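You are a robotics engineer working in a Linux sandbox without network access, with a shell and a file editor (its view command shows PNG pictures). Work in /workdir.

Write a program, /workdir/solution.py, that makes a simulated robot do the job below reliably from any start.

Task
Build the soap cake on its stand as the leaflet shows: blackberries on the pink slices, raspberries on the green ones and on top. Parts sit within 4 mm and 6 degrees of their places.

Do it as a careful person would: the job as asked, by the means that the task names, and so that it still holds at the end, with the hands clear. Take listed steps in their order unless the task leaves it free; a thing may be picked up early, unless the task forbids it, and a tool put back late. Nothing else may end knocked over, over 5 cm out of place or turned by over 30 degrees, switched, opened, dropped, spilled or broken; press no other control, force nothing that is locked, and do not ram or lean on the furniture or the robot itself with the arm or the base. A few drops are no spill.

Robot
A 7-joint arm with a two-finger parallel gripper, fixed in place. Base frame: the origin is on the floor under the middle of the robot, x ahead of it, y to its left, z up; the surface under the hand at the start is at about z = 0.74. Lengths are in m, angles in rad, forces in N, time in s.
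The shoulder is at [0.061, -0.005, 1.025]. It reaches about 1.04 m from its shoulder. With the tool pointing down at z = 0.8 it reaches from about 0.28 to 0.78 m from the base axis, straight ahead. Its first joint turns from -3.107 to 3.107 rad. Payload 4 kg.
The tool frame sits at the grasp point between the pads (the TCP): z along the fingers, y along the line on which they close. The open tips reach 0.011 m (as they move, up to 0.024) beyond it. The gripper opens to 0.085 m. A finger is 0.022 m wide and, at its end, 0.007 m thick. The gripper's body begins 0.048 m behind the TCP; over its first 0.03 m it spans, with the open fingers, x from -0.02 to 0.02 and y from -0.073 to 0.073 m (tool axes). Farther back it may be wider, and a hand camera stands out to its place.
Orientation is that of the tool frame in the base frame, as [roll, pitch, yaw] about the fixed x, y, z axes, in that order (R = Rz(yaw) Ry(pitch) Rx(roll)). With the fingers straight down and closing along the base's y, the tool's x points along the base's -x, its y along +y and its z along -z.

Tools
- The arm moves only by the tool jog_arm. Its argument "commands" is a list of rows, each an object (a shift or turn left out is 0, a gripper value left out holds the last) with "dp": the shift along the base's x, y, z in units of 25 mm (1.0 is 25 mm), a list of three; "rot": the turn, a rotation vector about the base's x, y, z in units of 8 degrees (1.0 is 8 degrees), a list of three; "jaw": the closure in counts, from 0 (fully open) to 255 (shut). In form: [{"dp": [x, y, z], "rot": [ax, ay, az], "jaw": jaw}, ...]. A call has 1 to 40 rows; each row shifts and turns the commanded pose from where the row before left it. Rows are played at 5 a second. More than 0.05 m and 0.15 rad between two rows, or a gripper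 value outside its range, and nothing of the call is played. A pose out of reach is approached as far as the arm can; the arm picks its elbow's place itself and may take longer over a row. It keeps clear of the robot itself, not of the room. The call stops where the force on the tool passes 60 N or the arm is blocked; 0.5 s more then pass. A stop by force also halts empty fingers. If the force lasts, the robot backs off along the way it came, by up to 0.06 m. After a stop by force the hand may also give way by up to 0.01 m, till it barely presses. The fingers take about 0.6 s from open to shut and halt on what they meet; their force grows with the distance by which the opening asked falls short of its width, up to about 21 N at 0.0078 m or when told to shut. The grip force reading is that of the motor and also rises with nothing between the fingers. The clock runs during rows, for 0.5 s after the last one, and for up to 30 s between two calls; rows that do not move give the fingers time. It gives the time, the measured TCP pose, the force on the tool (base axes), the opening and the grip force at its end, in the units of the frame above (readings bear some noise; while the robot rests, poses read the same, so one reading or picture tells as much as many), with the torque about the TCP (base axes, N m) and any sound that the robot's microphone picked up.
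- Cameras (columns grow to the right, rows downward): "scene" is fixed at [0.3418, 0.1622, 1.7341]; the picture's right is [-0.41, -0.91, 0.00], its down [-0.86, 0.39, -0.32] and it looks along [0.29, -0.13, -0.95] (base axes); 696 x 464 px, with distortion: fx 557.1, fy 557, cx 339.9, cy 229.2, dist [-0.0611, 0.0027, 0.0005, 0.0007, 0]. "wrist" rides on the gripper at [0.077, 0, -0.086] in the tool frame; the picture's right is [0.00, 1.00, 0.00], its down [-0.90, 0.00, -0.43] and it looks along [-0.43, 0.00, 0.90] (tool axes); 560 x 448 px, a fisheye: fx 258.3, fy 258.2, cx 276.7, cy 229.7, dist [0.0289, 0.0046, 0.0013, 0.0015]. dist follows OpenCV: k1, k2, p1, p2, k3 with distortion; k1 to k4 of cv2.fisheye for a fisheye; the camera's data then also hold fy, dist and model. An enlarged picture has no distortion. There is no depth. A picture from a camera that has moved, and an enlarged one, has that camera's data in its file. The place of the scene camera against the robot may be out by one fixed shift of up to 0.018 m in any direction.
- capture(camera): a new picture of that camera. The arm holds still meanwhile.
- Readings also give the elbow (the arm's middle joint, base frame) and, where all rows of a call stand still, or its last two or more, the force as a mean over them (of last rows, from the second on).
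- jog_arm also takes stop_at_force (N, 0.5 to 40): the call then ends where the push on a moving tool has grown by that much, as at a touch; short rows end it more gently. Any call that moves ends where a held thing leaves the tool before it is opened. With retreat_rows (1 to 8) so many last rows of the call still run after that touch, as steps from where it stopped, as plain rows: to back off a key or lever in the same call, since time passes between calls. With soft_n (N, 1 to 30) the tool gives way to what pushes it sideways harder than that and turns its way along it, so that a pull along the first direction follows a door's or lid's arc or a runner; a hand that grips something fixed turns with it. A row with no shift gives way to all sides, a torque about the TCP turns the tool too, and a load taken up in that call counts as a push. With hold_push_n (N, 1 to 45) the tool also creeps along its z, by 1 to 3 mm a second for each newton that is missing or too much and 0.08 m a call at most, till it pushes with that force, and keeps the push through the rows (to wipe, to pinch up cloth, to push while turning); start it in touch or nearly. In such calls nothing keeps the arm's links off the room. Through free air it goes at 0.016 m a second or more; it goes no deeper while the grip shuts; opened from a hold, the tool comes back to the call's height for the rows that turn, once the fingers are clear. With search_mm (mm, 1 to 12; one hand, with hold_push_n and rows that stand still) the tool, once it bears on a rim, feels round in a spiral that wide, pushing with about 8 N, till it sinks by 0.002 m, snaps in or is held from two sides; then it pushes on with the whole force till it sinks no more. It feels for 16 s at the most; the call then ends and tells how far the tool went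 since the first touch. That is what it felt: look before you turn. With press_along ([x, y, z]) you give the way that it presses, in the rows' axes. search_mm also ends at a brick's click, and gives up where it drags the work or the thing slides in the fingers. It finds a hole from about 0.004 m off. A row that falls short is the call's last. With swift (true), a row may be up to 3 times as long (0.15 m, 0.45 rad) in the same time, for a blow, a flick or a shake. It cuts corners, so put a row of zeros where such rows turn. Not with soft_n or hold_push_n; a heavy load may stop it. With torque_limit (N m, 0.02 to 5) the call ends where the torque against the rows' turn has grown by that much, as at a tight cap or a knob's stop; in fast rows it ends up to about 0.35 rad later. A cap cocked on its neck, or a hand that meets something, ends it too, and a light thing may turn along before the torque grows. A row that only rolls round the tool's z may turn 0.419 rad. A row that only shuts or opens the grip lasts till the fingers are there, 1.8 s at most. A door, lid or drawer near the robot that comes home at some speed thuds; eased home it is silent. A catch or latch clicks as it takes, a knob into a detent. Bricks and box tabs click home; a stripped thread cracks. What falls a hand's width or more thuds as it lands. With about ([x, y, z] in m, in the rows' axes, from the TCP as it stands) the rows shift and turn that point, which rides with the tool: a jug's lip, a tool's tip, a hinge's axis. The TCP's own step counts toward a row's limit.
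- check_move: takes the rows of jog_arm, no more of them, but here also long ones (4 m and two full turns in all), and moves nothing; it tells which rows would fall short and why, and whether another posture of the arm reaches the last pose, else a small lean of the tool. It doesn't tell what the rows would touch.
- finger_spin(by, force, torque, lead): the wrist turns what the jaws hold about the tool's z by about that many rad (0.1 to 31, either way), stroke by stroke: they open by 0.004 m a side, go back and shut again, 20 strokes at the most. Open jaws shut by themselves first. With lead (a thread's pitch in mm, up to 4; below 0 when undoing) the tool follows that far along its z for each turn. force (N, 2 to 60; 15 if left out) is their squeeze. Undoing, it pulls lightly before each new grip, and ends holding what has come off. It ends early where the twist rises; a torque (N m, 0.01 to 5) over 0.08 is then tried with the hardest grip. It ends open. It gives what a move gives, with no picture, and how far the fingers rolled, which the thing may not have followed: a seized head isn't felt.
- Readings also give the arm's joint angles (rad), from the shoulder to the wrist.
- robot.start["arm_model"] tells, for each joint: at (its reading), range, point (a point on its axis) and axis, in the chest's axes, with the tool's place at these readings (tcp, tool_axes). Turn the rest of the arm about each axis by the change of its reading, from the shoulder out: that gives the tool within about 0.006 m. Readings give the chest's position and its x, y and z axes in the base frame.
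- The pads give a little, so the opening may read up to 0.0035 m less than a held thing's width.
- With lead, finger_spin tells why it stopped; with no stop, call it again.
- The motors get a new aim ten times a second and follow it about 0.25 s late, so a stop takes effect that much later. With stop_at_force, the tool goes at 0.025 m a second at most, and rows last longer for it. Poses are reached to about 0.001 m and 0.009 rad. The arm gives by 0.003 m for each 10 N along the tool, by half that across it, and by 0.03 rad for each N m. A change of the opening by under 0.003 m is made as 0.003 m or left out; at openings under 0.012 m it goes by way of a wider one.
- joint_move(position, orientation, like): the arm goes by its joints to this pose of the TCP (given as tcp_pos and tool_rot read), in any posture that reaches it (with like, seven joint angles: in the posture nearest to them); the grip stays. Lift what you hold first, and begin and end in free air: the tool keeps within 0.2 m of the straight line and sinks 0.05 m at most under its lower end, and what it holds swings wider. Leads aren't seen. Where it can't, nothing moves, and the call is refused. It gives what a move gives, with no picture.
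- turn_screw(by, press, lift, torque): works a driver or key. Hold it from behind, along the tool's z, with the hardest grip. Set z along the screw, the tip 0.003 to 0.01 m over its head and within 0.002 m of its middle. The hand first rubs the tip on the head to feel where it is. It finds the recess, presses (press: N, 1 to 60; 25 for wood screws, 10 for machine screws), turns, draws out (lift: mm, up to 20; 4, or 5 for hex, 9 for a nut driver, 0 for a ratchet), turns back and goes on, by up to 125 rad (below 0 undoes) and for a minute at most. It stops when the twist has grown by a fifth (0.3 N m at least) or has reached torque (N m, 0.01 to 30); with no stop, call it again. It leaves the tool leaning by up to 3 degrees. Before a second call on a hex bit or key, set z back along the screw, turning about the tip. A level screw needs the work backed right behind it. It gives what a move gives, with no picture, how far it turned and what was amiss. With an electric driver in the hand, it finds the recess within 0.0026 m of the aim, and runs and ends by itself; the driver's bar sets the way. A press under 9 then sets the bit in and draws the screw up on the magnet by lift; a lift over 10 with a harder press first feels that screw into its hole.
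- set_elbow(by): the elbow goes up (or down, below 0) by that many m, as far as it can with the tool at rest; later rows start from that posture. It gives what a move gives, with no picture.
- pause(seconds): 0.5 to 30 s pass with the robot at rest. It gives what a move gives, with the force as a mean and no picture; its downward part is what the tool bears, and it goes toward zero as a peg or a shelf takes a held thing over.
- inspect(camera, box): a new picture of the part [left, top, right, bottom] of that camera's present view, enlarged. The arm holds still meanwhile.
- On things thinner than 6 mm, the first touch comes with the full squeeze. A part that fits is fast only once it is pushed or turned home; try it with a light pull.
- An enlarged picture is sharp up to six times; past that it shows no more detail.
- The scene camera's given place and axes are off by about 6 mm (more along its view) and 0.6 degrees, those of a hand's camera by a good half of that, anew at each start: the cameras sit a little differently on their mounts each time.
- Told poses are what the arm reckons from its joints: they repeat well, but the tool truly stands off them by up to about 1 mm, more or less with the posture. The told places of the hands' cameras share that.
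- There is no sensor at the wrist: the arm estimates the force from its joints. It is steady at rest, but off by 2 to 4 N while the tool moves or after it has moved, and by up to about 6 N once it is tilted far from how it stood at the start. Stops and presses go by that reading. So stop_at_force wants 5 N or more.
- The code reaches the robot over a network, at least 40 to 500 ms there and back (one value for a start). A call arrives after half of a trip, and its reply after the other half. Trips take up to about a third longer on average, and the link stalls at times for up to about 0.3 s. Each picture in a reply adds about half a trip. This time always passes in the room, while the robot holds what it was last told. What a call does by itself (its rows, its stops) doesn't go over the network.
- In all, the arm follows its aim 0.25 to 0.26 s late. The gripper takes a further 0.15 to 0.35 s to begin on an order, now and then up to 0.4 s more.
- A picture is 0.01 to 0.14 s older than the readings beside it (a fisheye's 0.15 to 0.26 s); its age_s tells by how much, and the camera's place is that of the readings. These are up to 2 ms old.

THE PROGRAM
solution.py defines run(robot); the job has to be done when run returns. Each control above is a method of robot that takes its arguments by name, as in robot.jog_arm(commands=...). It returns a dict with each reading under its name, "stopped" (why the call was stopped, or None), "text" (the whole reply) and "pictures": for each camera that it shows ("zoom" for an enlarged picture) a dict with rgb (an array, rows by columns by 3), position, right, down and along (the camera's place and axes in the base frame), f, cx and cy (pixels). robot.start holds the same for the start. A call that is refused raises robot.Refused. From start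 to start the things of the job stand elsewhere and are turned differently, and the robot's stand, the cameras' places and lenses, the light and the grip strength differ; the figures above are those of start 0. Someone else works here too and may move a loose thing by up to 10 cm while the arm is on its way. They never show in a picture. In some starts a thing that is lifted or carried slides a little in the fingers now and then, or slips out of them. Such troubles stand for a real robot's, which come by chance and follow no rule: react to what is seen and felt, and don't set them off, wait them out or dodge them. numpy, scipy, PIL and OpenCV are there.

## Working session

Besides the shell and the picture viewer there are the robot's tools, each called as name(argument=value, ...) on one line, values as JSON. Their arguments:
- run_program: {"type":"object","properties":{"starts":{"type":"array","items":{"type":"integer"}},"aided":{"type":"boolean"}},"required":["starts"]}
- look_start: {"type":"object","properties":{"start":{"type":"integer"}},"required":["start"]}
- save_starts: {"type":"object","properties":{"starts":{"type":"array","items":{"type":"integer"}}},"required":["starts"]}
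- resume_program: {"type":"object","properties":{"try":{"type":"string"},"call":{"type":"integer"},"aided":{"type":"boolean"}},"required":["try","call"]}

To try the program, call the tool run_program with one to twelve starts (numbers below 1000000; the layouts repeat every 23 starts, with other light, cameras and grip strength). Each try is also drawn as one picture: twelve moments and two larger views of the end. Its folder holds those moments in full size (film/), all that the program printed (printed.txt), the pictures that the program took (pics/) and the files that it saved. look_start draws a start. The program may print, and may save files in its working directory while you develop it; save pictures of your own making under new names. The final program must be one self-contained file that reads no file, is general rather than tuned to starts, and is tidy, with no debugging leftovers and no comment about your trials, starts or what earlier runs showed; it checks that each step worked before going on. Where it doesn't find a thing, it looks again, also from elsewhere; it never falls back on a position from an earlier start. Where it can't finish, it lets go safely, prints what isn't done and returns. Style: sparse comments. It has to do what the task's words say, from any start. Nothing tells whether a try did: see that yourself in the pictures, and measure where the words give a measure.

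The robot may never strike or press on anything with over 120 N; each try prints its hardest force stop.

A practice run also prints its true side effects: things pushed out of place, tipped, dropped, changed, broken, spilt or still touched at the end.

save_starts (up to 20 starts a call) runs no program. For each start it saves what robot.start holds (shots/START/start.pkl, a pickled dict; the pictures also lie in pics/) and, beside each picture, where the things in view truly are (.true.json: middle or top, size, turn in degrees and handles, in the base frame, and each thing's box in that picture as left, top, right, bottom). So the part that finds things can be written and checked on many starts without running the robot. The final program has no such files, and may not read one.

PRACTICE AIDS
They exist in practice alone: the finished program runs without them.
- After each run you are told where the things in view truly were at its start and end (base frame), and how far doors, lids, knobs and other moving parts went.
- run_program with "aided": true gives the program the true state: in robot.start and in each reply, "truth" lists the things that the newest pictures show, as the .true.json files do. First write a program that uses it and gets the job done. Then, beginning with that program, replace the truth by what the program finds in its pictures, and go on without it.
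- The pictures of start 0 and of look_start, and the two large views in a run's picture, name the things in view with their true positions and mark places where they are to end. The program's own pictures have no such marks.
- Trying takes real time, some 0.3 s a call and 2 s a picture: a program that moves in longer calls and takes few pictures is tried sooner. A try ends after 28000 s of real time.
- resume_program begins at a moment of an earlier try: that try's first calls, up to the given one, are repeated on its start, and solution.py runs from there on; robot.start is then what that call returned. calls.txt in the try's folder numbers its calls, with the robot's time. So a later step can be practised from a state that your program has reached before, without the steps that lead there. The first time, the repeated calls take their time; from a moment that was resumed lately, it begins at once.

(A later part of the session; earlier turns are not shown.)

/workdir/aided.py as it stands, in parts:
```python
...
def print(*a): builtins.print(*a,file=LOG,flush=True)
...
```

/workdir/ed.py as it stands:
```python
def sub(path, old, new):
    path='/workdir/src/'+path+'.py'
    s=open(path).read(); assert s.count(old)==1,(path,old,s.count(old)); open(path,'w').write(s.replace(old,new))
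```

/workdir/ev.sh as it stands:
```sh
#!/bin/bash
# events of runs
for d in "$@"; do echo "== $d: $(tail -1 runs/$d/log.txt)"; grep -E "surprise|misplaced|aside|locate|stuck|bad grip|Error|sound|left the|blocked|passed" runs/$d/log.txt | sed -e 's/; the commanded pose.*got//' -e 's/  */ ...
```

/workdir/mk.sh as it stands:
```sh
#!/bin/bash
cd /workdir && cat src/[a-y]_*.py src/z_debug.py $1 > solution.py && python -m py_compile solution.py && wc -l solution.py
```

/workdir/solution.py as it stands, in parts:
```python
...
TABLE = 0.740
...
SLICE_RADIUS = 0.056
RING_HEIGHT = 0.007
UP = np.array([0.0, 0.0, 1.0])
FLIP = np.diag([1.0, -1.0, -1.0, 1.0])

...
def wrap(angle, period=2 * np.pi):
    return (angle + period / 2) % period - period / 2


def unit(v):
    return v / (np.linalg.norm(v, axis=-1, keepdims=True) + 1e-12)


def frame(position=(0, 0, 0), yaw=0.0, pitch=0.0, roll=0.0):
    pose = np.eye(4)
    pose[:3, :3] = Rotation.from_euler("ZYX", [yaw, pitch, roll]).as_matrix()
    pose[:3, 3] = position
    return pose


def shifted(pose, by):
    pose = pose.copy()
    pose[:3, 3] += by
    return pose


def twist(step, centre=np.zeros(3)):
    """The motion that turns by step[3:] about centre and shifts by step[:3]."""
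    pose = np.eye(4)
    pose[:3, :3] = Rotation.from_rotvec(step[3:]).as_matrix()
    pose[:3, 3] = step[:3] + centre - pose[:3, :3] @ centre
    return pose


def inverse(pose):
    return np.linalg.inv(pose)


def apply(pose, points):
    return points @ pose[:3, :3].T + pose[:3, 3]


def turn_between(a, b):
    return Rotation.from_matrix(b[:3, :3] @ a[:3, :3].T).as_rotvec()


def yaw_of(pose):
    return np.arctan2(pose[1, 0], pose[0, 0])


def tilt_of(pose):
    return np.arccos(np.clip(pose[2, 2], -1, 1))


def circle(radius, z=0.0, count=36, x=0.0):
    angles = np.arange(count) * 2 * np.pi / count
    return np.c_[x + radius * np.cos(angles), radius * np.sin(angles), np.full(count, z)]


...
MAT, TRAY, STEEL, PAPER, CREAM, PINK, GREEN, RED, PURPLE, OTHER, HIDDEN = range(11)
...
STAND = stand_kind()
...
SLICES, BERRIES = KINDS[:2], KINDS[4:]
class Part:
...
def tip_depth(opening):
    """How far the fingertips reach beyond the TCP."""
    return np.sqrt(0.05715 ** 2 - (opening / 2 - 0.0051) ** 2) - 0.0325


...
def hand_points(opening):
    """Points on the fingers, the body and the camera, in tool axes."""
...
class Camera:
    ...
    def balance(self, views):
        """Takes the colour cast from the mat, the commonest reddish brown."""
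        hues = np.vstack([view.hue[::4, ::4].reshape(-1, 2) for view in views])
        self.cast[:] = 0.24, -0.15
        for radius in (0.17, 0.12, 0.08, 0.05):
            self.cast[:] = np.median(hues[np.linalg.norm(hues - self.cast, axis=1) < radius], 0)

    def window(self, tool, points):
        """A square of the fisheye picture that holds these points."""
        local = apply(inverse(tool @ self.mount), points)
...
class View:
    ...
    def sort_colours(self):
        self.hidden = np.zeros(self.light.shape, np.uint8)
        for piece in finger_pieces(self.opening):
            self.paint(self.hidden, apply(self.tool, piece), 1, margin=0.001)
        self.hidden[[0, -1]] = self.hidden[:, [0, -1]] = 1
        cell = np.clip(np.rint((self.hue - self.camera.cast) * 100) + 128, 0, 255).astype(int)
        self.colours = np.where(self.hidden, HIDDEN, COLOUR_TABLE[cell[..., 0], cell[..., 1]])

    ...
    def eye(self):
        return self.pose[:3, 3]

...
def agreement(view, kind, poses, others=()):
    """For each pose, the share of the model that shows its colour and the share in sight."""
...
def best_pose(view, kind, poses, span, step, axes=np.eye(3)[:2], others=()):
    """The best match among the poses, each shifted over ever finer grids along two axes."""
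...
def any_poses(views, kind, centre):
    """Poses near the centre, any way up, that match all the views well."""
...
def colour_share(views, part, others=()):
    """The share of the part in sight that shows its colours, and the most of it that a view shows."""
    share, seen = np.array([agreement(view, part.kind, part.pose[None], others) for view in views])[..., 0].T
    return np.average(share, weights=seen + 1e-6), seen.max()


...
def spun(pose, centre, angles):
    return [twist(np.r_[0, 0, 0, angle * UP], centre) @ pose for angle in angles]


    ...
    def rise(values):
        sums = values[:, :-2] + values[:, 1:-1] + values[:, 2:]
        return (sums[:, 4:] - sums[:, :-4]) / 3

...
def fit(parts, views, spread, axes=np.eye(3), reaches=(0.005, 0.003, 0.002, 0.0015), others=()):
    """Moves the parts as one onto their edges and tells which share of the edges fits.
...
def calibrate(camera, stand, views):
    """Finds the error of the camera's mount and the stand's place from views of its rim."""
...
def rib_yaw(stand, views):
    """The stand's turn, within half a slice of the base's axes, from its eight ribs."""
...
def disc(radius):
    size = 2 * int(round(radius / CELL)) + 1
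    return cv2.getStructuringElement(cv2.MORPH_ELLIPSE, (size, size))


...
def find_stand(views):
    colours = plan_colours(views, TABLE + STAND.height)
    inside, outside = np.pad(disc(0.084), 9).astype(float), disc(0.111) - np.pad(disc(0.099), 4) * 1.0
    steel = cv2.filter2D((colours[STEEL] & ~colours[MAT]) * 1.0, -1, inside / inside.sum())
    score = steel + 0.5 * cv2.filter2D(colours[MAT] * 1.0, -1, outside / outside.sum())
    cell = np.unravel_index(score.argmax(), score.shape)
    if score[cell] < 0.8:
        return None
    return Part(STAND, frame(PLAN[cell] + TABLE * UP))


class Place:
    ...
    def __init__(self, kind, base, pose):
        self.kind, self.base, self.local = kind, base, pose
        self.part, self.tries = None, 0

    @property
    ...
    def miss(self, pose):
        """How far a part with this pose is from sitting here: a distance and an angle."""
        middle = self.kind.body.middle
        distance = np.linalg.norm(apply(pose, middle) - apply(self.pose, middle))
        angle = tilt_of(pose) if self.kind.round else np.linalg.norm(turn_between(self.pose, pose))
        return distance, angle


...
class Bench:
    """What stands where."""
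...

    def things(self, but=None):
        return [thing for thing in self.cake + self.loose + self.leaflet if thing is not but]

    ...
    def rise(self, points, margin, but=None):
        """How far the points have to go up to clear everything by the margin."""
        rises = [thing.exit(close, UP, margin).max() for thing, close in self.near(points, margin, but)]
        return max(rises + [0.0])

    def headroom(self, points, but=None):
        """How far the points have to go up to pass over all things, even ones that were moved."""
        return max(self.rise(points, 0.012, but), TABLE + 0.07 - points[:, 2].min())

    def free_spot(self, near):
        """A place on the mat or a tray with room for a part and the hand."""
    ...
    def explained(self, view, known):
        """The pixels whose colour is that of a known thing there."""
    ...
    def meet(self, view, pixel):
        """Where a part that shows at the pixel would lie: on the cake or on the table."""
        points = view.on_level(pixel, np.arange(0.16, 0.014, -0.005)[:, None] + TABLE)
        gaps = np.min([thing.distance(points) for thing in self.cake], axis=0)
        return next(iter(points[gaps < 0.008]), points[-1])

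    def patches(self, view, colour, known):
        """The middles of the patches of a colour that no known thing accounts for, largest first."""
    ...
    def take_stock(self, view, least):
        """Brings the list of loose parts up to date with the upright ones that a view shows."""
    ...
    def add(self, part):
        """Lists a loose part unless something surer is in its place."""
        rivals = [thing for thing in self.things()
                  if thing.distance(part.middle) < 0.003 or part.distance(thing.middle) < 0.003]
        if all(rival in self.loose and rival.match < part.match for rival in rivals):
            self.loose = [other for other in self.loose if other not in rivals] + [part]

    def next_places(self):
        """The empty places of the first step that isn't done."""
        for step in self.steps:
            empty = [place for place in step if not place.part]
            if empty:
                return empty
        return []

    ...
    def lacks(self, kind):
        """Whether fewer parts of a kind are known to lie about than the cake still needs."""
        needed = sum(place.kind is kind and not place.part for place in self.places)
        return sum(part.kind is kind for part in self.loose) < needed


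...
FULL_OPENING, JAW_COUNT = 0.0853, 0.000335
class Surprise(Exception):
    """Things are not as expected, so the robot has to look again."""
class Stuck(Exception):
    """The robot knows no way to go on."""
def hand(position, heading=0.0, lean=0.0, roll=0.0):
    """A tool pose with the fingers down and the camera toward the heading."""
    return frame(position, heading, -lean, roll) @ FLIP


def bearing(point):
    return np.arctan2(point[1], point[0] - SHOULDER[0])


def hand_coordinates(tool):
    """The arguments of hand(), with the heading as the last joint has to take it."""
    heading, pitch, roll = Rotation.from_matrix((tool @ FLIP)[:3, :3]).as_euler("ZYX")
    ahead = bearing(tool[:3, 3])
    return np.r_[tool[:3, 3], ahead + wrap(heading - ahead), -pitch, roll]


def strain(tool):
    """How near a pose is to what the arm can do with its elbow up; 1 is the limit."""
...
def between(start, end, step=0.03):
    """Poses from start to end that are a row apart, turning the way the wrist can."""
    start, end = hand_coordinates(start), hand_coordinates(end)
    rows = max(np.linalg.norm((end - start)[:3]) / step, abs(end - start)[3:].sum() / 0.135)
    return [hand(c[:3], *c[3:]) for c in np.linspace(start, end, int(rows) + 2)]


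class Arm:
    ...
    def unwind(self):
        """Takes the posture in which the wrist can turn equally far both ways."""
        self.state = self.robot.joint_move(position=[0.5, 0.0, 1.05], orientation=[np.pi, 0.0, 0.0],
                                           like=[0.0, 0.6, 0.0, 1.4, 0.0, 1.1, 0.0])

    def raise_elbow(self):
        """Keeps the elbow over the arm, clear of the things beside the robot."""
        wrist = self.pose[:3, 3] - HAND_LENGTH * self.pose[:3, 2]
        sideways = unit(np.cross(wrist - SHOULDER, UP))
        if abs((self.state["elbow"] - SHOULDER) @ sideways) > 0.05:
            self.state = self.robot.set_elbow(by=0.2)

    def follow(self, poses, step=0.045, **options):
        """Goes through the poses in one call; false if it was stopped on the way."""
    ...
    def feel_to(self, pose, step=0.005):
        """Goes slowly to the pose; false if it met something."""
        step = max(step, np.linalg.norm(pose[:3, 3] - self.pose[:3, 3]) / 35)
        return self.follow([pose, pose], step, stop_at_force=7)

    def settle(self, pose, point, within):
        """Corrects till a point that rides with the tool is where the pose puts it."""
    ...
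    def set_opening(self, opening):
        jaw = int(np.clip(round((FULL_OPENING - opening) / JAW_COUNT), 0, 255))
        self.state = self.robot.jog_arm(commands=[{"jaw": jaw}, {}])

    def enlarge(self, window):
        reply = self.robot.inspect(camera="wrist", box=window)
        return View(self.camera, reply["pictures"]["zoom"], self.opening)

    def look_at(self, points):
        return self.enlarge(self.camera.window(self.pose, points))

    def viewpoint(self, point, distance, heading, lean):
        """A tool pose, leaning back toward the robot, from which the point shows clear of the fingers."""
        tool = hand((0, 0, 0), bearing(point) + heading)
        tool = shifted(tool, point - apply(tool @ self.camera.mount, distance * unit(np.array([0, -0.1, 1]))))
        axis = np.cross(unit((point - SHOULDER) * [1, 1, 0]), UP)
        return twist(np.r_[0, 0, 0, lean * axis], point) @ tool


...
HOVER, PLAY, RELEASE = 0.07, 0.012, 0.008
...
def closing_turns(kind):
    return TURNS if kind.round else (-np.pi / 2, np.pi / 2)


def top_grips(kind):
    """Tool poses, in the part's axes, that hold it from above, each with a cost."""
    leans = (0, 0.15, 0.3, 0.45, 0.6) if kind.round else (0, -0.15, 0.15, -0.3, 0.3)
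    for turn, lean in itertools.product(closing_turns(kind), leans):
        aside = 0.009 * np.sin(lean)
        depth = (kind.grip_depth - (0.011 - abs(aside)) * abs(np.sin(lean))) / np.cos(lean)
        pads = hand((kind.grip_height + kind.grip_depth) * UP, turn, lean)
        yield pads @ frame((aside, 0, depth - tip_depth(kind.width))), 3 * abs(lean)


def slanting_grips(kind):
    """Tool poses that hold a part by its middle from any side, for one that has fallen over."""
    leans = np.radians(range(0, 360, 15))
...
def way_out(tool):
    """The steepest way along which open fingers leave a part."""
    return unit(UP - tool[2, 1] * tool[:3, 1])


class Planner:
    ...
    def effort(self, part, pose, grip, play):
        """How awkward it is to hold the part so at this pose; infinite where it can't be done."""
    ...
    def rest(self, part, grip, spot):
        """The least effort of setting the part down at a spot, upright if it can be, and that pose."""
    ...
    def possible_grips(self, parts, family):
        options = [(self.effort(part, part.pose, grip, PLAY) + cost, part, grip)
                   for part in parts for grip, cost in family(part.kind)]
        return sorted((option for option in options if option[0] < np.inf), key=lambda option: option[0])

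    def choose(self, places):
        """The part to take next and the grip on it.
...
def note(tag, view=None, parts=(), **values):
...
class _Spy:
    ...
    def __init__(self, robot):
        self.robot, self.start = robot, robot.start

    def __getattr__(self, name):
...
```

```bash
cd /workdir && cat > src/f_job.py <<'EOF'
# ---------------------------------------------------------------- the job

LOOKOUTS = [(0.46, 0.15), (0.62, 0.32), (0.70, 0.05), (0.64, -0.28), (0.46, -0.25)]
MORE_LOOKOUTS = [(0.56, -0.08), (0.70, -0.14), (0.69, 0.22), (0.52, 0.42), (0.40, 0.30), (0.40, 0.0),
                 (0.52, -0.38)]
OVERVIEW = [117, 50, 437, 370]
LOOKOUT_HEIGHT, CAMERA_DOWN = 1.05, 0.44


def ball(centre, radius):
    return centre + radius * np.vstack([np.eye(3), -np.eye(3)])


class Job:
    def __init__(self, robot):
        self.arm = Arm(robot)
        self.bench = self.planner = None
        self.held = self.in_hand = None
        self.last_seen = self.arm.pose[:3, 3]
        self.unchecked = self.cake_lost = False
        self.stops = 0

    # -- moving and looking

    def outline(self):
        """Points on the hand and on what it holds, in tool axes."""
        points = hand_points(self.arm.opening)
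        if self.held:
            points = np.vstack([points, apply(self.in_hand, self.held.kind.solid.corners)])
        return points

    def check_hold(self):
        if self.held and self.arm.opening < self.held.kind.width - 0.005:
            name, self.held = self.held.kind.name, None
            self.last_seen, self.unchecked = self.arm.pose[:3, 3], True
            raise Surprise(f"the {name} slipped out of the fingers")

    def travel(self, goal):
        """Goes straight up, over all things and straight down to the goal."""
        path = between(self.arm.pose, goal)
        heights = np.array([pose[2, 3] for pose in path]) + 0.03 * self.stops
        if self.bench:
            outline = self.outline()
            heights += [self.bench.headroom(apply(pose, outline)) for pose in path]
        apart = abs(np.arange(len(path)) - np.arange(len(path))[:, None])
        heights = (heights - 0.02 * np.maximum(apart - 1, 0)).max(1)
        path = [shifted(pose, (z - pose[2, 3]) * UP) for pose, z in zip(path, heights)]
        path = path[:1] + path + [path[-1], goal, goal]
        for leg in np.array_split(path, len(path) // 20 + 1):
            self.arm.raise_elbow()
            arrived = self.arm.follow(list(leg))
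            self.check_hold()
            if not arrived:
                self.stops += 1
                self.unchecked = True
                raise (Surprise if self.stops < 3 else Stuck)(f"the arm was {self.arm.state['stopped']}")

    def overview(self, spot):
        self.travel(hand((*spot, LOOKOUT_HEIGHT), 0, CAMERA_DOWN))
        if not self.held:
            self.arm.set_opening(FULL_OPENING)
        return self.arm.enlarge(OVERVIEW)

    def look_round(self, point, radius):
        """Views of a place from three sides."""
        arm, views = self.arm, []
        first = np.copysign(2.0, wrap(hand_coordinates(arm.pose)[3] - bearing(point)))
        for heading in (first, 0, -first):
            for lean in (0, 0.15, 0.3, 0.45, 0.6):
                tool = arm.viewpoint(point, 0.12 + radius, heading, lean)
                tool = shifted(tool, self.bench.headroom(apply(tool, self.outline())) * UP)
                if strain(tool) < 1:
                    self.travel(tool)
                    views.append(arm.look_at(ball(point, radius)))
                    break
        return views

    # -- finding things

    def calibrate_on(self, stand):
        """Finds how the camera sits and where exactly the stand is; false if that fails."""
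        arm, views = self.arm, []
        centre = stand.pose[:3, 3] + STAND.height * UP
        for distance, heading, lean in ((0.26, 0, 0), (0.22, -1.7, 0), (0.2, 0, CAMERA_DOWN),
                                        (0.2, 0, -0.1), (0.22, 1.7, 0)):
            self.travel(arm.viewpoint(centre, distance, heading, lean))
            views.append(arm.look_at(centre + circle(0.115)))
        edges = calibrate(arm.camera, stand, views)
        stand.pose = frame(stand.pose[:3, 3], rib_yaw(stand, views))
        note("calibrated", views[0], [stand], edges=edges, yaw=np.degrees(yaw_of(stand.pose)))
        return edges > 0.4

    def prepare(self):
        """Looks the bench over."""
        camera = self.arm.camera
        self.arm.unwind()
        for spots in (LOOKOUTS, LOOKOUTS + MORE_LOOKOUTS):
            camera.error = np.eye(4)
            views = [self.overview(spot) for spot in spots]
            camera.balance(views)
            stand = find_stand(views)
            if stand and self.calibrate_on(stand):
                break
        else:
            raise Stuck("the stand is not to be seen")
        self.bench = Bench(stand, views)
        self.planner = Planner(self.bench, camera)
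        for view in views:
            self.bench.take_stock(view, 0.6)
        return True

    def find_cake(self):
        """Finds the stand anew, with what is built on it."""
        bench = self.bench
        stand = (find_stand([self.overview(spot) for spot in LOOKOUTS])
                 or find_stand([self.overview(spot) for spot in MORE_LOOKOUTS]))
        if not stand:
            raise Stuck("the stand is not to be seen")
        bench.move_cake(frame(stand.pose[:3, 3], yaw_of(bench.stand.pose)))
        views = self.look_round(stand.middle, 0.12)
        fit([stand], views, np.array([0.01, 0.01, 0, 0, 0, 0]), reaches=(0.012, 0.008, 0.004, 0.002))
        turns = np.radians(np.arange(-44, 45, 0.5))
        poses = np.array([frame(stand.pose[:3, 3], yaw_of(bench.stand.pose) + turn) for turn in turns])
        scores = sum(agreement(view, part.kind, poses @ inverse(bench.stand.pose) @ part.pose)[0]
                     for view in views for part in bench.cake if part.kind in SLICES)
        empty = frame(stand.pose[:3, 3], rib_yaw(stand, views))
        bench.move_cake(poses[scores.argmax()] if bench.cake[1:] else empty)
        note("found cake", views[0], bench.cake, yaw=np.degrees(yaw_of(bench.stand.pose)))
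        self.cake_lost, self.unchecked = False, True

    def search(self, kind):
        """Looks from more and more places till enough parts of a kind are found."""
        bench = self.bench
        first = np.clip(self.last_seen[:2] - [0.07, 0], [0.40, -0.36], [0.66, 0.38])
        spots = [first] + sorted(LOOKOUTS, key=lambda spot: np.linalg.norm(spot - first)) + MORE_LOOKOUTS
        for least in (0.8, 0.6):
            tried = []
            for spot in spots:
                if not bench.lacks(kind):
                    return
                view = self.overview(spot)
                bench.take_stock(view, least)
                note("search", view, bench.loose, kind=kind.name, lacks=bench.lacks(kind))
                for pixel in bench.patches(view, kind.colour, bench.loose):
                    point = bench.meet(view, pixel)
                    if bench.lacks(kind) and all(np.linalg.norm(point - other) > 0.03 for other in tried):
                        tried.append(point)
                        self.locate(kind, point, least - 0.2)
        if bench.lacks(kind):
            raise Stuck(f"a {kind.name} is not to be found")

    def locate(self, kind, point, least):
        """Finds a part near a point, however it lies."""
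        bench = self.bench
        views = self.look_round(point, kind.solid.radius + 0.035)
        rays = []
        for view in views:
            view.colours[bench.explained(view, bench.loose)] = HIDDEN
            pixels = np.argwhere(view.colours == kind.colour)[:, ::-1]
            if len(pixels) > 100:
                rays.append((view.eye, unit(view.rays(np.median(pixels, axis=0)))))
        if len(rays) < 2:
            return
        across = [np.eye(3) - np.outer(ray, ray) for _, ray in rays]
        centre = np.linalg.solve(sum(across), sum(a @ eye for a, (eye, _) in zip(across, rays)))
        parts = [Part(kind, pose) for pose in any_poses(views, kind, centre)]
        for view in views:
            view.sort_colours()
        spread, others = np.array([0.004] * 3 + [0.1 * (kind not in BERRIES)] * 3), bench.things()[1:]
        for part in parts:
            fit([part], views, spread, others=others)
            edges = fit([part], views, spread, reaches=(0.003, 0.0015), others=others)
            part.match = colour_share(views, part, others)[0] * (0.4 + 0.6 * edges)
        part = max(parts, key=lambda part: part.match)
        note("locate", views[0], [part], match=part.match, tilt=np.degrees(tilt_of(part.pose)), n=len(views))
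        if part.match > least:
            bench.add(part)

    def sight(self, part, span):
        """Finds a loose part anew from close by."""
        kind, others = part.kind, self.bench.things(but=part)
        self.last_seen = part.middle
        view = self.arm.look_at(ball(part.middle, kind.solid.radius + span))
        turning = not kind.round or tilt_of(part.pose) > 0.3
        poses = spun(part.pose, part.middle, np.radians([-16, -8, 0, 8, 16] if turning else [0]))
        part.pose = best_pose(view, kind, poses, span, span / 4, others=others)[0]
        edges = fit([part], [view], np.array([0.003, 0.003, 0, 0, 0, 0.1 * turning]), others=others)
        share = colour_share([view], part, others)[0]
        note("sight", view, [part], share=share, edges=edges)
        if min(share, edges) < 0.4 or share + edges < 1.2:
            self.bench.loose.remove(part)
            raise Surprise(f"the {kind.name} is not where it was")

    def sight_held(self, view):
        """Finds how the held part sits in the fingers.

        The distance of a round part shows poorly, so it is corrected only after a clear slide."""
        part, others = self.held, self.bench.things()
        part.pose = view.tool @ self.in_hand
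        before = part.pose  # dbg
        middle = part.middle
        sight, closing = unit(middle - view.eye), view.tool[:3, 1]
        axes = np.array([unit(np.cross(closing, sight)), closing, sight])
        start = best_pose(view, part.kind, [part.pose], 0.009, 0.003, axes[:2] * [[1], [0]], others)[0]
        start = start if np.linalg.norm(start - part.pose) > 0.003 else part.pose
        pitch = 0.05 * (part.kind not in BERRIES)
        free = None  # dbg
        for depth in (0,) if part.kind in BERRIES else (0.004, 0):
            part.pose = start
            edges = fit([part], [view], np.array([0.004, 0.001, depth, 0, pitch, 0]), axes.T, others=others)
            free = (part.middle - middle) @ sight * 1000 if depth else free  # dbg
            if part.kind in SLICES or np.linalg.norm(part.middle - middle) > 0.0035:
                break
        self.in_hand = inverse(view.tool) @ part.pose
        note("held", view, [part], edges=edges, share=colour_share([view], part, others)[0], free=free, shift=(part.middle - middle) @ view.tool[:3, :3] * 1000, pitch=np.degrees(turn_between(before, part.pose) @ closing))
        return edges > 0.3

    def sight_cake(self, views):
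        """Finds where the cake stands as seen from here."""
        bench = self.bench
        guides = [part for part in bench.cake if part.kind in (STAND, *SLICES)]
        others = [thing for thing in bench.things() + [self.held] if thing and thing not in guides]
        guides = [Part(part.kind, part.pose) for part in guides]
        edges = fit(guides, views, np.array([0.002, 0.002, 0.0001, 0, 0, 0]), others=others)
        note("cake", views[0], guides, edges=edges, shift=(guides[0].pose - bench.stand.pose)[:3, 3] * 1000)
        if edges < 0.3:
            self.cake_lost = True
            raise Surprise("the stand is not where it was")
        bench.move_cake(shifted(guides[0].pose, 0.5 * (TABLE - guides[0].pose[2, 3]) * UP))

    # -- checking

    def measure(self, place, views):
        """The part in a place as the views show it; None if it isn't there."""
        kind, others = place.kind, self.bench.things(but=place.part)
        part = Part(kind, place.part.pose)
        if kind in BERRIES:
            part.pose = best_pose(views[0], kind, [part.pose], 0.009, 0.003, others=others)[0]
        height = 0.002 * (len(views) > 1 or kind in SLICES)
        tilt, turn = 0.02 * (kind not in BERRIES), 0.03 * (kind in SLICES)
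        edges = fit([part], views, np.array([0.003, 0.003, height, tilt, tilt, turn]), others=others)
        share, seen = colour_share(views, part, others)
        note("measure", views[0], [part], n=len(views), edges=edges, share=share, seen=seen, miss=(inverse(place.pose) @ part.pose)[:3, 3] * 1000, used=place.miss(part.pose))
        return part if share * (0.4 + 0.6 * edges) > 0.45 or seen < 0.15 else None

    def check_cake(self):
        """Looks at the cake from all sides; what is not in its place counts as loose again."""
        bench = self.bench
        views = self.look_round(bench.stand.pose[:3, 3] + 0.09 * UP, 0.1)
        self.sight_cake(views)
        for place in [place for place in bench.places if place.part]:
            self.last_seen = place.part.middle
            part = place.base.part and self.measure(place, views)
            place.part = None
            if not part:
                note("misplaced", views[0], [], kind=place.kind.name)  # dbg
                continue
            laden = any(other.part for other in bench.places if other.base is place)
            if place.holds(part) or laden or not self.planner.possible_grips([part], top_grips):
                place.accept(part)
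            else:
                note("misplaced", views[0], [part], used=place.miss(part.pose))
                bench.loose.append(part)
        self.unchecked = False

    # -- handling

    def pick(self, part, grip):
        arm, kind = self.arm, part.kind

        def tool(height):
            return shifted(part.pose @ grip, height * way_out(part.pose @ grip))

        arm.set_opening(min(arm.opening, kind.width + PLAY))
        self.travel(tool(HOVER))
        arm.set_opening(kind.width + PLAY)
        self.sight(part, 0.012)
        for height in (HOVER / 2, 0):
            if not arm.feel_to(tool(height)):
                arm.follow([tool(HOVER)] * 2)
                self.bench.loose.remove(part)
                raise Surprise("the fingers met something")
            self.sight(part, 0.006)
        arm.settle(tool(0), np.zeros(3), 0.0012)
        arm.set_opening(0)
        self.bench.loose.remove(part)
        if abs(arm.opening - kind.width) > 0.003:
            note("bad grip", opening=arm.opening)
            arm.set_opening(max(arm.opening + RELEASE, kind.width + PLAY))
            arm.follow([tool(HOVER)] * 2)
            raise Surprise(f"the {kind.name} is not held well")
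        meant, seen = inverse(grip), inverse(arm.pose) @ part.pose
        middle = apply(meant, kind.solid.middle)
        slack = np.r_[apply(seen, kind.solid.middle) - middle, turn_between(meant, seen)]
        self.held, self.in_hand = part, twist(slack * [1, 0, 1, 0, 1, 0], middle) @ meant
        note("gripped", opening=arm.opening, slack=slack[:3] * 1000, lean=np.arccos(-grip[2, 2]))

    def let_go(self):
        """Opens a little and lifts the hand off the part."""
        arm, part = self.arm, self.held
        part.pose = arm.pose @ self.in_hand
        arm.set_opening(part.kind.width + RELEASE)
        self.held = None
        arm.follow([shifted(arm.pose, 0.04 * UP)] * 2, 0.015)
        return part

    def put(self, place, seat):
        """Brings the held part down into its place; false if it would not go in."""
        arm, kind = self.arm, place.kind

        def tool(height, nudge=0.0):
            pose = place.pose @ seat @ inverse(self.in_hand)
            return shifted(pose, height * UP + nudge * unit(np.cross(pose[:3, 1], UP)))

        body = apply(place.pose @ seat, kind.body.corners)
        entry = self.bench.rise(body + 0.003 * UP, 0.003) + 0.003
        self.travel(tool(entry + 0.012))
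        place.tries += 1
        for nudge in np.array([0, 0, 1, -1]) * (0.0012 if kind in SLICES else 0.002):
            view = arm.look_at(np.vstack([ball(arm.pose[:3, 3], 0.03), place.pose[:3, 3] + circle(0.09)]))
            if not self.sight_held(view):
                return False
            self.sight_cake([view])
            if self.planner.effort(self.held, place.pose @ seat, inverse(self.in_hand), RELEASE) == np.inf:
                return False
            foot = self.in_hand[:3, 3]
            clear = arm.settle(tool(entry, nudge), foot, 0.0007)
            if clear and kind in SLICES:
                clear = arm.settle(tool(0.007, nudge), foot, 0.0005)
            if clear:
                arm.feel_to(tool(0 if kind in BERRIES else -0.001, nudge), 0.002)
            self.check_hold()
            note("put", short=(arm.pose - tool(0))[:3, 3] * 1000, entry=entry * 1000)
            if arm.pose[2, 3] < tool(0.0022 if place.tries < 2 else 0.0035)[2, 3]:
                return True
            arm.follow([tool(entry + 0.012)] * 2, 0.015)
            self.check_hold()
        return False

    def set_aside(self):
        """Stands the held part on a free spot."""
        arm, part = self.arm, self.held
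        spot = self.bench.free_spot(arm.pose[:3, 3])
        pose = self.planner.rest(part, inverse(self.in_hand), spot)[1]
        if pose is None:
            pose = arm.pose @ self.in_hand
            pose[:3, 3] = spot
        self.travel(shifted(pose @ inverse(self.in_hand), HOVER * UP))
        self.sight_held(arm.look_at(ball(arm.pose[:3, 3], 0.05)))
        tool = pose @ inverse(self.in_hand)
        lowest = apply(tool, self.outline())[:, 2].min()
        if arm.feel_to(shifted(tool, (spot[2] + 0.008 - lowest) * UP)):
            arm.feel_to(shifted(tool, (spot[2] - 0.002 - lowest) * UP), 0.002)
        self.check_hold()
        self.last_seen = self.let_go().middle
        note("aside", None, [part], tilt=np.degrees(tilt_of(part.pose)))
        if tilt_of(part.pose) < 0.2:
            part.pose = frame(np.r_[part.pose[:2, 3], spot[2]], yaw_of(part.pose))
            self.bench.loose.append(part)

    def fetch(self, places):
        """Takes a part for one of the places, unless one turns out to be in its place."""
        self.search(places[0].kind)
        for place, part in itertools.product(places, self.bench.loose):
            if part.kind is place.kind and place.holds(part):
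                self.bench.loose.remove(part)
                place.accept(part)
                return
        self.pick(*self.planner.choose(places))

    def deliver(self, places):
        """Sets the held part in one of the places and looks how it sits, or else sets it aside."""
        places = [place for place in places if place.kind is self.held.kind]
        _, place, seat = self.planner.seat(self.held, inverse(self.in_hand), places)
        if not (place and self.put(place, seat)):
            self.unchecked |= place is not None
            self.set_aside()
            return
        place.part = self.let_go()
        place.part.pose, place.error = place.pose, None
        view = self.arm.look_at(place.pose[:3, 3] + circle(0.08))
        self.sight_cake([view])
        part = self.measure(place, [view])
        self.unchecked |= len(places) == 1 or not (part and place.holds(part))

    def advance(self):
        """Does the next thing that is due; true once the cake is done."""
        places = self.bench.next_places()
        if self.cake_lost:
            self.find_cake()
        elif self.held:
            self.deliver(places)
        elif self.unchecked:
            self.check_cake()
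        elif places:
            self.fetch(places)
        else:
            return True
        return False

    def withdraw(self):
        """Puts down what is still held and takes the hand clear."""
        if self.held:
            self.set_aside()
        self.travel(hand((*LOOKOUTS[0], LOOKOUT_HEIGHT)))
        return True

    def report(self):
        if not self.bench:
            print("Not done: nothing of the cake is built.")
            return
        faults = [f"a {place.kind.name} is {'out of place' if place.part else 'missing'}"
                  for place in self.bench.places if not place.part or (place.error or 0) > 1]
        print(f"Not done: {', '.join(faults)}." if faults else "The cake is built.")


def persist(robot, action, tries):
    """Repeats an action till it is done; false if it can't be."""
    for _ in range(tries):
        try:
            if action():
                return True
        except Surprise as surprise:
            note("surprise", why=str(surprise))
            print(f"Looking again: {surprise}.")
        except (Stuck, robot.Refused) as problem:
            note("stuck", why=str(problem))
            print(f"Giving up: {problem}.")
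            break
    return False


def run(robot):
    job = Job(robot)
    if persist(robot, job.prepare, 3):
        persist(robot, job.advance, 150)
    persist(robot, job.withdraw, 3)
    job.report()
EOF
python - <<'EOF'
from ed import sub
sub('a_geometry','''RING_HEIGHT = 0.007
''','''RING_HEIGHT = 0.007
TOLERANCE, TURN_TOLERANCE = 0.004, np.radians(6)
''')
sub('b_vision','''            self.cast[:] = np.median(hues[np.linalg.norm(hues - self.cast, axis=1) < radius], 0)
''','''            self.cast[:] = np.median(hues[np.linalg.norm(hues - self.cast, axis=1) < radius], 0)
        for view in views:
            view.sort_colours()
''')
sub('c_bench','''    inside, outside = np.pad(disc(0.084), 9).astype(float), disc(0.111) - np.pad(disc(0.099), 4) * 1.0
    steel = cv2.filter2D((colours[STEEL] & ~colours[MAT]) * 1.0, -1, inside / inside.sum())
    score = steel + 0.5 * cv2.filter2D(colours[MAT] * 1.0, -1, outside / outside.sum())
    cell = np.unravel_index(score.argmax(), score.shape)
    if score[cell] < 0.8:
''','''    inside, outside = disc(0.084) * 1.0, disc(0.111) - np.pad(disc(0.099), 4) * 1.0
    cake = (colours[STEEL] | colours[PINK] | colours[GREEN] | colours[CREAM]) & ~colours[MAT]
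    score = cv2.filter2D(cake * 1.0, -1, inside / inside.sum())
    score += 0.5 * cv2.filter2D(colours[MAT] * 1.0, -1, outside / outside.sum())
    cell = np.unravel_index(score.argmax(), score.shape)
    if score[cell] < 0.9:
''')
sub('c_bench','''        self.part, self.tries = None, 0
''','''        self.part, self.error, self.tries = None, None, 0
''')
sub('c_bench','''        """How far a part with this pose is from sitting here: a distance and an angle."""''','''        """How much of the tolerance a part with this pose uses."""''')
sub('c_bench','''        return distance, angle
''','''        return max(distance / TOLERANCE, angle / TURN_TOLERANCE)

    def holds(self, part):
        """Whether a part sits well enough; one that is freshly set has to leave a margin."""
        fresh = self.error is None and self.tries < 3
        return self.miss(part.pose) < (1 if not fresh else 0.8 if self.kind in BERRIES else 0.65)

    def accept(self, part):
        self.part, self.error = part, self.miss(part.pose)
        part.pose = shifted(self.pose, (part.pose - self.pose)[:3, 3] * [0.5, 0.5, 0])
''')
sub('c_bench','''    def things(self, but=None):''','''    def move_cake(self, stand_pose):
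        motion = stand_pose @ inverse(self.stand.pose)
        for part in self.cake:
            part.pose = motion @ part.pose

    def things(self, but=None):''')
sub('d_arm','''        jaw = int(np.clip(round((FULL_OPENING - opening) / JAW_COUNT), 0, 255))
        self.state = self.robot.jog_arm(commands=[{"jaw": jaw}, {}])
''','''        if abs(opening - self.opening) > 0.002:
            jaw = int(np.clip(round((FULL_OPENING - opening) / JAW_COUNT), 0, 255))
            self.state = self.robot.jog_arm(commands=[{"jaw": jaw}, {}])
''')
sub('e_plan','''    for turn, lean in itertools.product(closing_turns(kind), leans):
        aside = 0.009 * np.sin(lean)
        depth = (kind.grip_depth - (0.011 - abs(aside)) * abs(np.sin(lean))) / np.cos(lean)
        pads = hand((kind.grip_height + kind.grip_depth) * UP, turn, lean)
        yield pads @ frame((aside, 0, depth - tip_depth(kind.width))), 3 * abs(lean)
''','''    for turn, lean in itertools.product(closing_turns(kind), leans):
        aside = 0.009 * np.sin(lean)
        depth = (kind.grip_depth - (0.011 - abs(aside)) * abs(np.sin(lean))) / np.cos(lean)
        pads = hand((kind.grip_height + kind.grip_depth) * UP, turn, lean)
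        grip = pads @ frame((aside, 0, depth - tip_depth(kind.width)))
        yield grip, 3 * abs(lean)
        if kind in BERRIES and not lean:
            yield shifted(grip, (RING_HEIGHT + 0.001 - kind.grip_height) * UP), 20
''')
sub('z_debug','''        self.robot, self.start = robot, robot.start
''','''        self.robot, self.start, self.Refused = robot, robot.start, robot.Refused
''')
EOF
./mk.sh && python -m pyflakes solution.py 2>&1 | head
```

```text
1678 solution.py
python3.13: No module named pyflakes
```

run_program(starts=[1,2,3,4], aided=true)

```text
start 1: the program ran to its end; ended at 1101 s after 608 calls; force stops 0; side effects: none; picture: runs/012_start1/film.png
truly, at the start (base frame, m): cake stand middle [0.56, 0.041, 0.766], turned -91.0 degrees; pink cake slice middle [0.534, 0.314, 0.771], turned 90.0 degrees; soap blackberry middle [0.724, 0.34, 0.754], turned -90.0 degrees; green cake slice middle [0.631, 0.314, 0.771], turned 90.0 degrees; big soap raspberry middle [0.724, 0.24, 0.754], turned -90.0 degrees; pink cake slice middle [0.413, -0.263, 0.771], turned -105.0 degrees; soap blackberry middle [0.724, 0.29, 0.754], turned -90.0 degrees; green cake slice middle [0.531, -0.193, 0.771], turned 75.0 degrees; big soap raspberry middle [0.724, 0.19, 0.754], turned -90.0 degrees; pink cake slice middle [0.507, -0.288, 0.771], turned -105.0 degrees; soap blackberry middle [0.628, -0.192, 0.754], turned -105.0 degrees; green cake slice middle [0.438, -0.169, 0.771], turned 75.0 degrees; big soap raspberry middle [0.603, -0.288, 0.754], turned -105.0 degrees; pink cake slice middle [0.631, 0.216, 0.771], turned -90.0 degrees; soap blackberry middle [0.615, -0.24, 0.754], turned -105.0 degrees; green cake slice middle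 [0.534, 0.216, 0.771], turned -90.0 degrees
truly, at the end (base frame, m): cake stand middle [0.56, 0.041, 0.766], turned -91.0 degrees; pink cake slice middle [0.56, 0.097, 0.813], turned 89.0 degrees; soap blackberry middle [0.502, 0.042, 0.844], turned -172.0 degrees; green cake slice middle [0.6, 0.08, 0.813], turned 44.0 degrees; big soap raspberry middle [0.519, -0.001, 0.844], turned -66.0 degrees; pink cake slice middle [0.504, 0.042, 0.813], turned 179.0 degrees; soap blackberry middle [0.559, -0.017, 0.843], turned -140.0 degrees; green cake slice middle [0.52, 0.082, 0.813], turned 134.0 degrees; big soap raspberry middle [0.519, 0.084, 0.844], turned 154.0 degrees; pink cake slice middle [0.615, 0.04, 0.813], turned -1.0 degrees; soap blackberry middle [0.559, 0.098, 0.844], turned 44.0 degrees; green cake slice middle [0.52, 0.002, 0.813], turned -136.0 degrees; big soap raspberry middle [0.599, 0.081, 0.844], turned -38.0 degrees; pink cake slice middle [0.558, -0.016, 0.813], turned -91.0 degrees; soap blackberry middle [0.616, 0.04, 0.844], turned -27.0 degrees; green cake slice middle [0.599, 0.0, 0.813], turned -46.0 degrees
Looking again: the pink slice is not where it was.
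Looking again: the blackberry is not held well.
Looking again: the blackberry is not held well.
Looking again: the blackberry is not held well.
The cake is built.

start 2: the program ran to its end; ended at 1072 s after 554 calls; force stops 0; side effects: none; picture: runs/012_start2/film.png
truly, at the start (base frame, m): cake stand middle [0.598, 0.02, 0.766], turned -90.0 degrees; pink cake slice middle [0.504, 0.323, 0.771], turned 90.0 degrees; soap blackberry middle [0.694, 0.349, 0.754], turned -90.0 degrees; green cake slice middle [0.601, 0.323, 0.771], turned 90.0 degrees; big soap raspberry middle [0.694, 0.249, 0.754], turned -90.0 degrees; pink cake slice middle [0.475, -0.286, 0.771], turned -89.0 degrees; soap blackberry middle [0.694, 0.299, 0.754], turned -90.0 degrees; green cake slice middle [0.57, -0.187, 0.771], turned 91.0 degrees; big soap raspberry middle [0.694, 0.199, 0.754], turned -90.0 degrees; pink cake slice middle [0.572, -0.284, 0.771], turned -89.0 degrees; soap blackberry middle [0.662, -0.159, 0.754], turned -89.0 degrees; green cake slice middle [0.473, -0.189, 0.771], turned 91.0 degrees; big soap raspberry middle [0.664, -0.259, 0.754], turned -89.0 degrees; pink cake slice middle [0.601, 0.225, 0.771], turned -90.0 degrees; soap blackberry middle [0.663, -0.209, 0.754], turned -89.0 degrees; green cake slice middle [0.504, 0.225, 0.771], turned -90.0 degrees
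truly, at the end (base frame, m): cake stand middle [0.598, 0.02, 0.766], turned -90.0 degrees; pink cake slice middle [0.598, 0.078, 0.813], turned 90.0 degrees; soap blackberry middle [0.538, 0.02, 0.844], turned 93.0 degrees; green cake slice middle [0.558, 0.06, 0.813], turned 135.0 degrees; big soap raspberry middle [0.556, 0.062, 0.844], turned -157.0 degrees; pink cake slice middle [0.541, 0.02, 0.813], turned -179.0 degrees; soap blackberry middle [0.653, 0.021, 0.844], turned -148.0 degrees; green cake slice middle [0.637, 0.061, 0.813], turned 45.0 degrees; big soap raspberry middle [0.637, 0.061, 0.844], turned 169.0 degrees; pink cake slice middle [0.598, -0.035, 0.813], turned -90.0 degrees; soap blackberry middle [0.597, -0.035, 0.844], turned -66.0 degrees; green cake slice middle [0.638, -0.019, 0.813], turned -45.0 degrees; big soap raspberry middle [0.638, -0.019, 0.844], turned 180.0 degrees; pink cake slice middle [0.653, 0.021, 0.813], turned 1.0 degrees; soap blackberry middle [0.598, 0.078, 0.844], turned 40.0 degrees; green cake slice middle [0.558, -0.02, 0.813], turned -135.0 degrees
Looking again: the pink slice is not where it was.
Looking again: the green slice slipped out of the fingers.
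Looking again: the green slice slipped out of the fingers.
Looking again: the blackberry slipped out of the fingers.
The cake is built.

start 3: the program ran to its end; ended at 1039 s after 476 calls; force stops 0; side effects: none; picture: runs/012_start3/film.png
truly, at the start (base frame, m): cake stand middle [0.594, 0.13, 0.766], turned -90.0 degrees; pink cake slice middle [0.489, 0.42, 0.771], turned 85.0 degrees; soap blackberry middle [0.68, 0.429, 0.754], turned -95.0 degrees; green cake slice middle [0.585, 0.411, 0.771], turned 85.0 degrees; big soap raspberry middle [0.671, 0.329, 0.754], turned -95.0 degrees; pink cake slice middle [0.518, -0.143, 0.771], turned -92.0 degrees; soap blackberry middle [0.676, 0.379, 0.754], turned -95.0 degrees; green cake slice middle [0.618, -0.049, 0.771], turned 88.0 degrees; big soap raspberry middle [0.667, 0.28, 0.754], turned -95.0 degrees; pink cake slice middle [0.615, -0.147, 0.771], turned -92.0 degrees; soap blackberry middle [0.712, -0.027, 0.754], turned -92.0 degrees; green cake slice middle [0.522, -0.045, 0.771], turned 88.0 degrees; big soap raspberry middle [0.708, -0.127, 0.754], turned -92.0 degrees; pink cake slice middle [0.576, 0.314, 0.771], turned -95.0 degrees; soap blackberry middle [0.71, -0.077, 0.754], turned -92.0 degrees; green cake slice middle [0.48, 0.323, 0.771], turned -95.0 degrees
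truly, at the end (base frame, m): cake stand middle [0.594, 0.13, 0.766], turned -90.0 degrees; pink cake slice middle [0.594, 0.186, 0.813], turned 90.0 degrees; soap blackberry middle [0.536, 0.13, 0.844], turned 162.0 degrees; green cake slice middle [0.554, 0.091, 0.813], turned -135.0 degrees; big soap raspberry middle [0.635, 0.169, 0.844], turned -68.0 degrees; pink cake slice middle [0.538, 0.13, 0.813], turned 179.0 degrees; soap blackberry middle [0.65, 0.129, 0.844], turned -180.0 degrees; green cake slice middle [0.554, 0.17, 0.813], turned 134.0 degrees; big soap raspberry middle [0.552, 0.088, 0.844], turned -61.0 degrees; pink cake slice middle [0.65, 0.13, 0.813], turned 0.0 degrees; soap blackberry middle [0.593, 0.071, 0.844], turned 3.0 degrees; green cake slice middle [0.634, 0.17, 0.813], turned 44.0 degrees; big soap raspberry middle [0.552, 0.17, 0.844], turned -164.0 degrees; pink cake slice middle [0.593, 0.074, 0.813], turned -90.0 degrees; soap blackberry middle [0.593, 0.186, 0.844], turned 26.0 degrees; green cake slice middle [0.634, 0.09, 0.813], turned -45.0 degrees
Looking again: the blackberry is not where it was.
Looking again: the blackberry is not held well.
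Looking again: the raspberry is not held well.
Giving up: no raspberry can be taken.
Not done: a raspberry is missing.

start 4: the program ran to its end; ended at 1071 s after 563 calls; force stops 0; side effects: none; picture: runs/012_start4/film.png
truly, at the start (base frame, m): cake stand middle [0.558, 0.027, 0.766], turned -93.0 degrees; pink cake slice middle [0.51, 0.302, 0.771], turned 96.0 degrees; soap blackberry middle [0.696, 0.346, 0.754], turned -84.0 degrees; green cake slice middle [0.606, 0.311, 0.771], turned 96.0 degrees; big soap raspberry middle [0.706, 0.247, 0.754], turned -84.0 degrees; pink cake slice middle [0.471, -0.26, 0.771], turned -100.0 degrees; soap blackberry middle [0.701, 0.296, 0.754], turned -84.0 degrees; green cake slice middle [0.583, -0.181, 0.771], turned 80.0 degrees; big soap raspberry middle [0.711, 0.197, 0.754], turned -84.0 degrees; pink cake slice middle [0.566, -0.277, 0.771], turned -100.0 degrees; soap blackberry middle [0.679, -0.172, 0.754], turned -100.0 degrees; green cake slice middle [0.488, -0.164, 0.771], turned 80.0 degrees; big soap raspberry middle [0.662, -0.27, 0.754], turned -100.0 degrees; pink cake slice middle [0.616, 0.214, 0.771], turned -84.0 degrees; soap blackberry middle [0.671, -0.221, 0.754], turned -100.0 degrees; green cake slice middle [0.519, 0.205, 0.771], turned -84.0 degrees
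truly, at the end (base frame, m): cake stand middle [0.558, 0.027, 0.766], turned -93.0 degrees; pink cake slice middle [0.561, 0.082, 0.813], turned 87.0 degrees; soap blackberry middle [0.501, 0.031, 0.844], turned -135.0 degrees; green cake slice middle [0.6, 0.064, 0.813], turned 42.0 degrees; big soap raspberry middle [0.514, -0.012, 0.844], turned -49.0 degrees; pink cake slice middle [0.502, 0.03, 0.813], turned 177.0 degrees; soap blackberry middle [0.554, -0.031, 0.844], turned -171.0 degrees; green cake slice middle [0.521, 0.068, 0.813], turned 132.0 degrees; big soap raspberry middle [0.519, 0.07, 0.844], turned -15.0 degrees; pink cake slice middle [0.614, 0.023, 0.813], turned -3.0 degrees; soap blackberry middle [0.613, 0.024, 0.844], turned -5.0 degrees; green cake slice middle [0.516, -0.011, 0.813], turned -139.0 degrees; big soap raspberry middle [0.6, 0.065, 0.844], turned 160.0 degrees; pink cake slice middle [0.555, -0.03, 0.813], turned -93.0 degrees; soap blackberry middle [0.56, 0.083, 0.844], turned 23.0 degrees; green cake slice middle [0.595, -0.015, 0.813], turned -48.0 degrees
Looking again: the green slice slipped out of the fingers.
Looking again: the green slice slipped out of the fingers.
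Looking again: the green slice slipped out of the fingers.
The cake is built.
```

```bash
cd /workdir && N=14 W=150 ./ev.sh 012_start{1..4}
```

```text
== 012_start1: calls 608 pics 173 cpu 77 sim 1101.2
c28 surprise why=the pink slice is not where it was
c327 misplaced v89 blackberry [563.1, -15.6, 846.8] used=1.37
c352 bad grip opening=0.0238
c354 surprise why=the blackberry is not held well
c367 locate v101 blackberry [563.9, -16.5, 847.6] match=0.83 tilt=0 n=3
c376 bad grip opening=0.0238
c378 surprise why=the blackberry is not held well
c392 locate v108 blackberry [563.8, -16.6, 847.2] match=0.84 tilt=0 n=3
c401 bad grip opening=0.0238
c403 surprise why=the blackberry is not held well
c418 locate v115 blackberry [563.5, -16.6, 847.1] match=0.84 tilt=0 n=3
c444 misplaced v123 blackberry [558.7, -13.0, 846.0] used=0.84
c463 aside blackberry [521.8, -199.4, 756.6] tilt=0.26
== 012_start2: calls 554 pics 158 cpu 72 sim 1071.4
c28 surprise why=the pink slice is not where it was
c183 STOP jog_arm stopped in row 4: the held thing left the tool; the commanded pose is now the measured one [0.4802, -0.1814, 0.856] [0.5, -1.1, -0.4
c183 surprise why=the green slice slipped out of the fingers
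c196 misplaced v53 green slice [558.2, 58.8, 815.4] used=0.66
c234 STOP jog_arm stopped in row 5: the held thing left the tool; the commanded pose is now the measured one [0.5579, 0.0606, 0.8918] [0.6, 0.7, -0.9]
c234 surprise why=the green slice slipped out of the fingers
c260 locate v69 green slice [557.9, 60.7, 814.0] match=0.91 tilt=1.71 n=3
c374 STOP jog_arm stopped in row 3: the held thing left the tool; the commanded pose is now the measured one [0.6926, 0.3492, 0.8364] [0.4, 0.1, 0.2] 
c374 surprise why=the blackberry slipped out of the fingers
c408 aside blackberry [539.9, -199.9, 755.3] tilt=0.12
== 012_start3: calls 476 pics 139 cpu 61 sim 1038.6
c284 surprise why=the blackberry is not where it was
c327 STOP jog_arm stopped in row 2: the held thing left the tool; the commanded pose is now the measured one [0.6812, 0.431, 0.7869] [-2.6, -2.6, -0.6
c327 bad grip opening=0
c329 surprise why=the blackberry is not held well
c407 aside raspberry [540.5, -60.4, 755.2] tilt=0.29
c470 STOP jog_arm stopped in row 2: the held thing left the tool; the commanded pose is now the measured one [0.8048, 0.4421, 0.7688] [-0.6, -2.1, -0.
c470 bad grip opening=0
c472 surprise why=the raspberry is not held well
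c475 stuck why=no raspberry can be taken
== 012_start4: calls 563 pics 161 cpu 72 sim 1071.2
c142 STOP jog_arm stopped in row 10: the held thing left the tool; the commanded pose is now the measured one [0.601, 0.1319, 0.8965] [-1.1, -0.6, 2.1
c142 surprise why=the green slice slipped out of the fingers
c204 STOP jog_arm stopped in row 5: the held thing left the tool; the commanded pose is now the measured one [0.4899, -0.1552, 0.8564] [0.4, -2.1, 2.1
c204 surprise why=the green slice slipped out of the fingers
c230 locate v62 green slice [493.5, -165.8, 770.9] match=0.96 tilt=0.15 n=3
c241 STOP jog_arm stopped in row 4: the held thing left the tool; the commanded pose is now the measured one [0.4947, -0.1603, 0.8554] [-0.4, -0.4, 2.
c241 surprise why=the green slice slipped out of the fingers
c265 locate v72 green slice [501.3, -168.3, 770.6] match=0.97 tilt=0.16 n=3
c504 misplaced v142 raspberry [596.0, 63.2, 844.0] used=1.13
```

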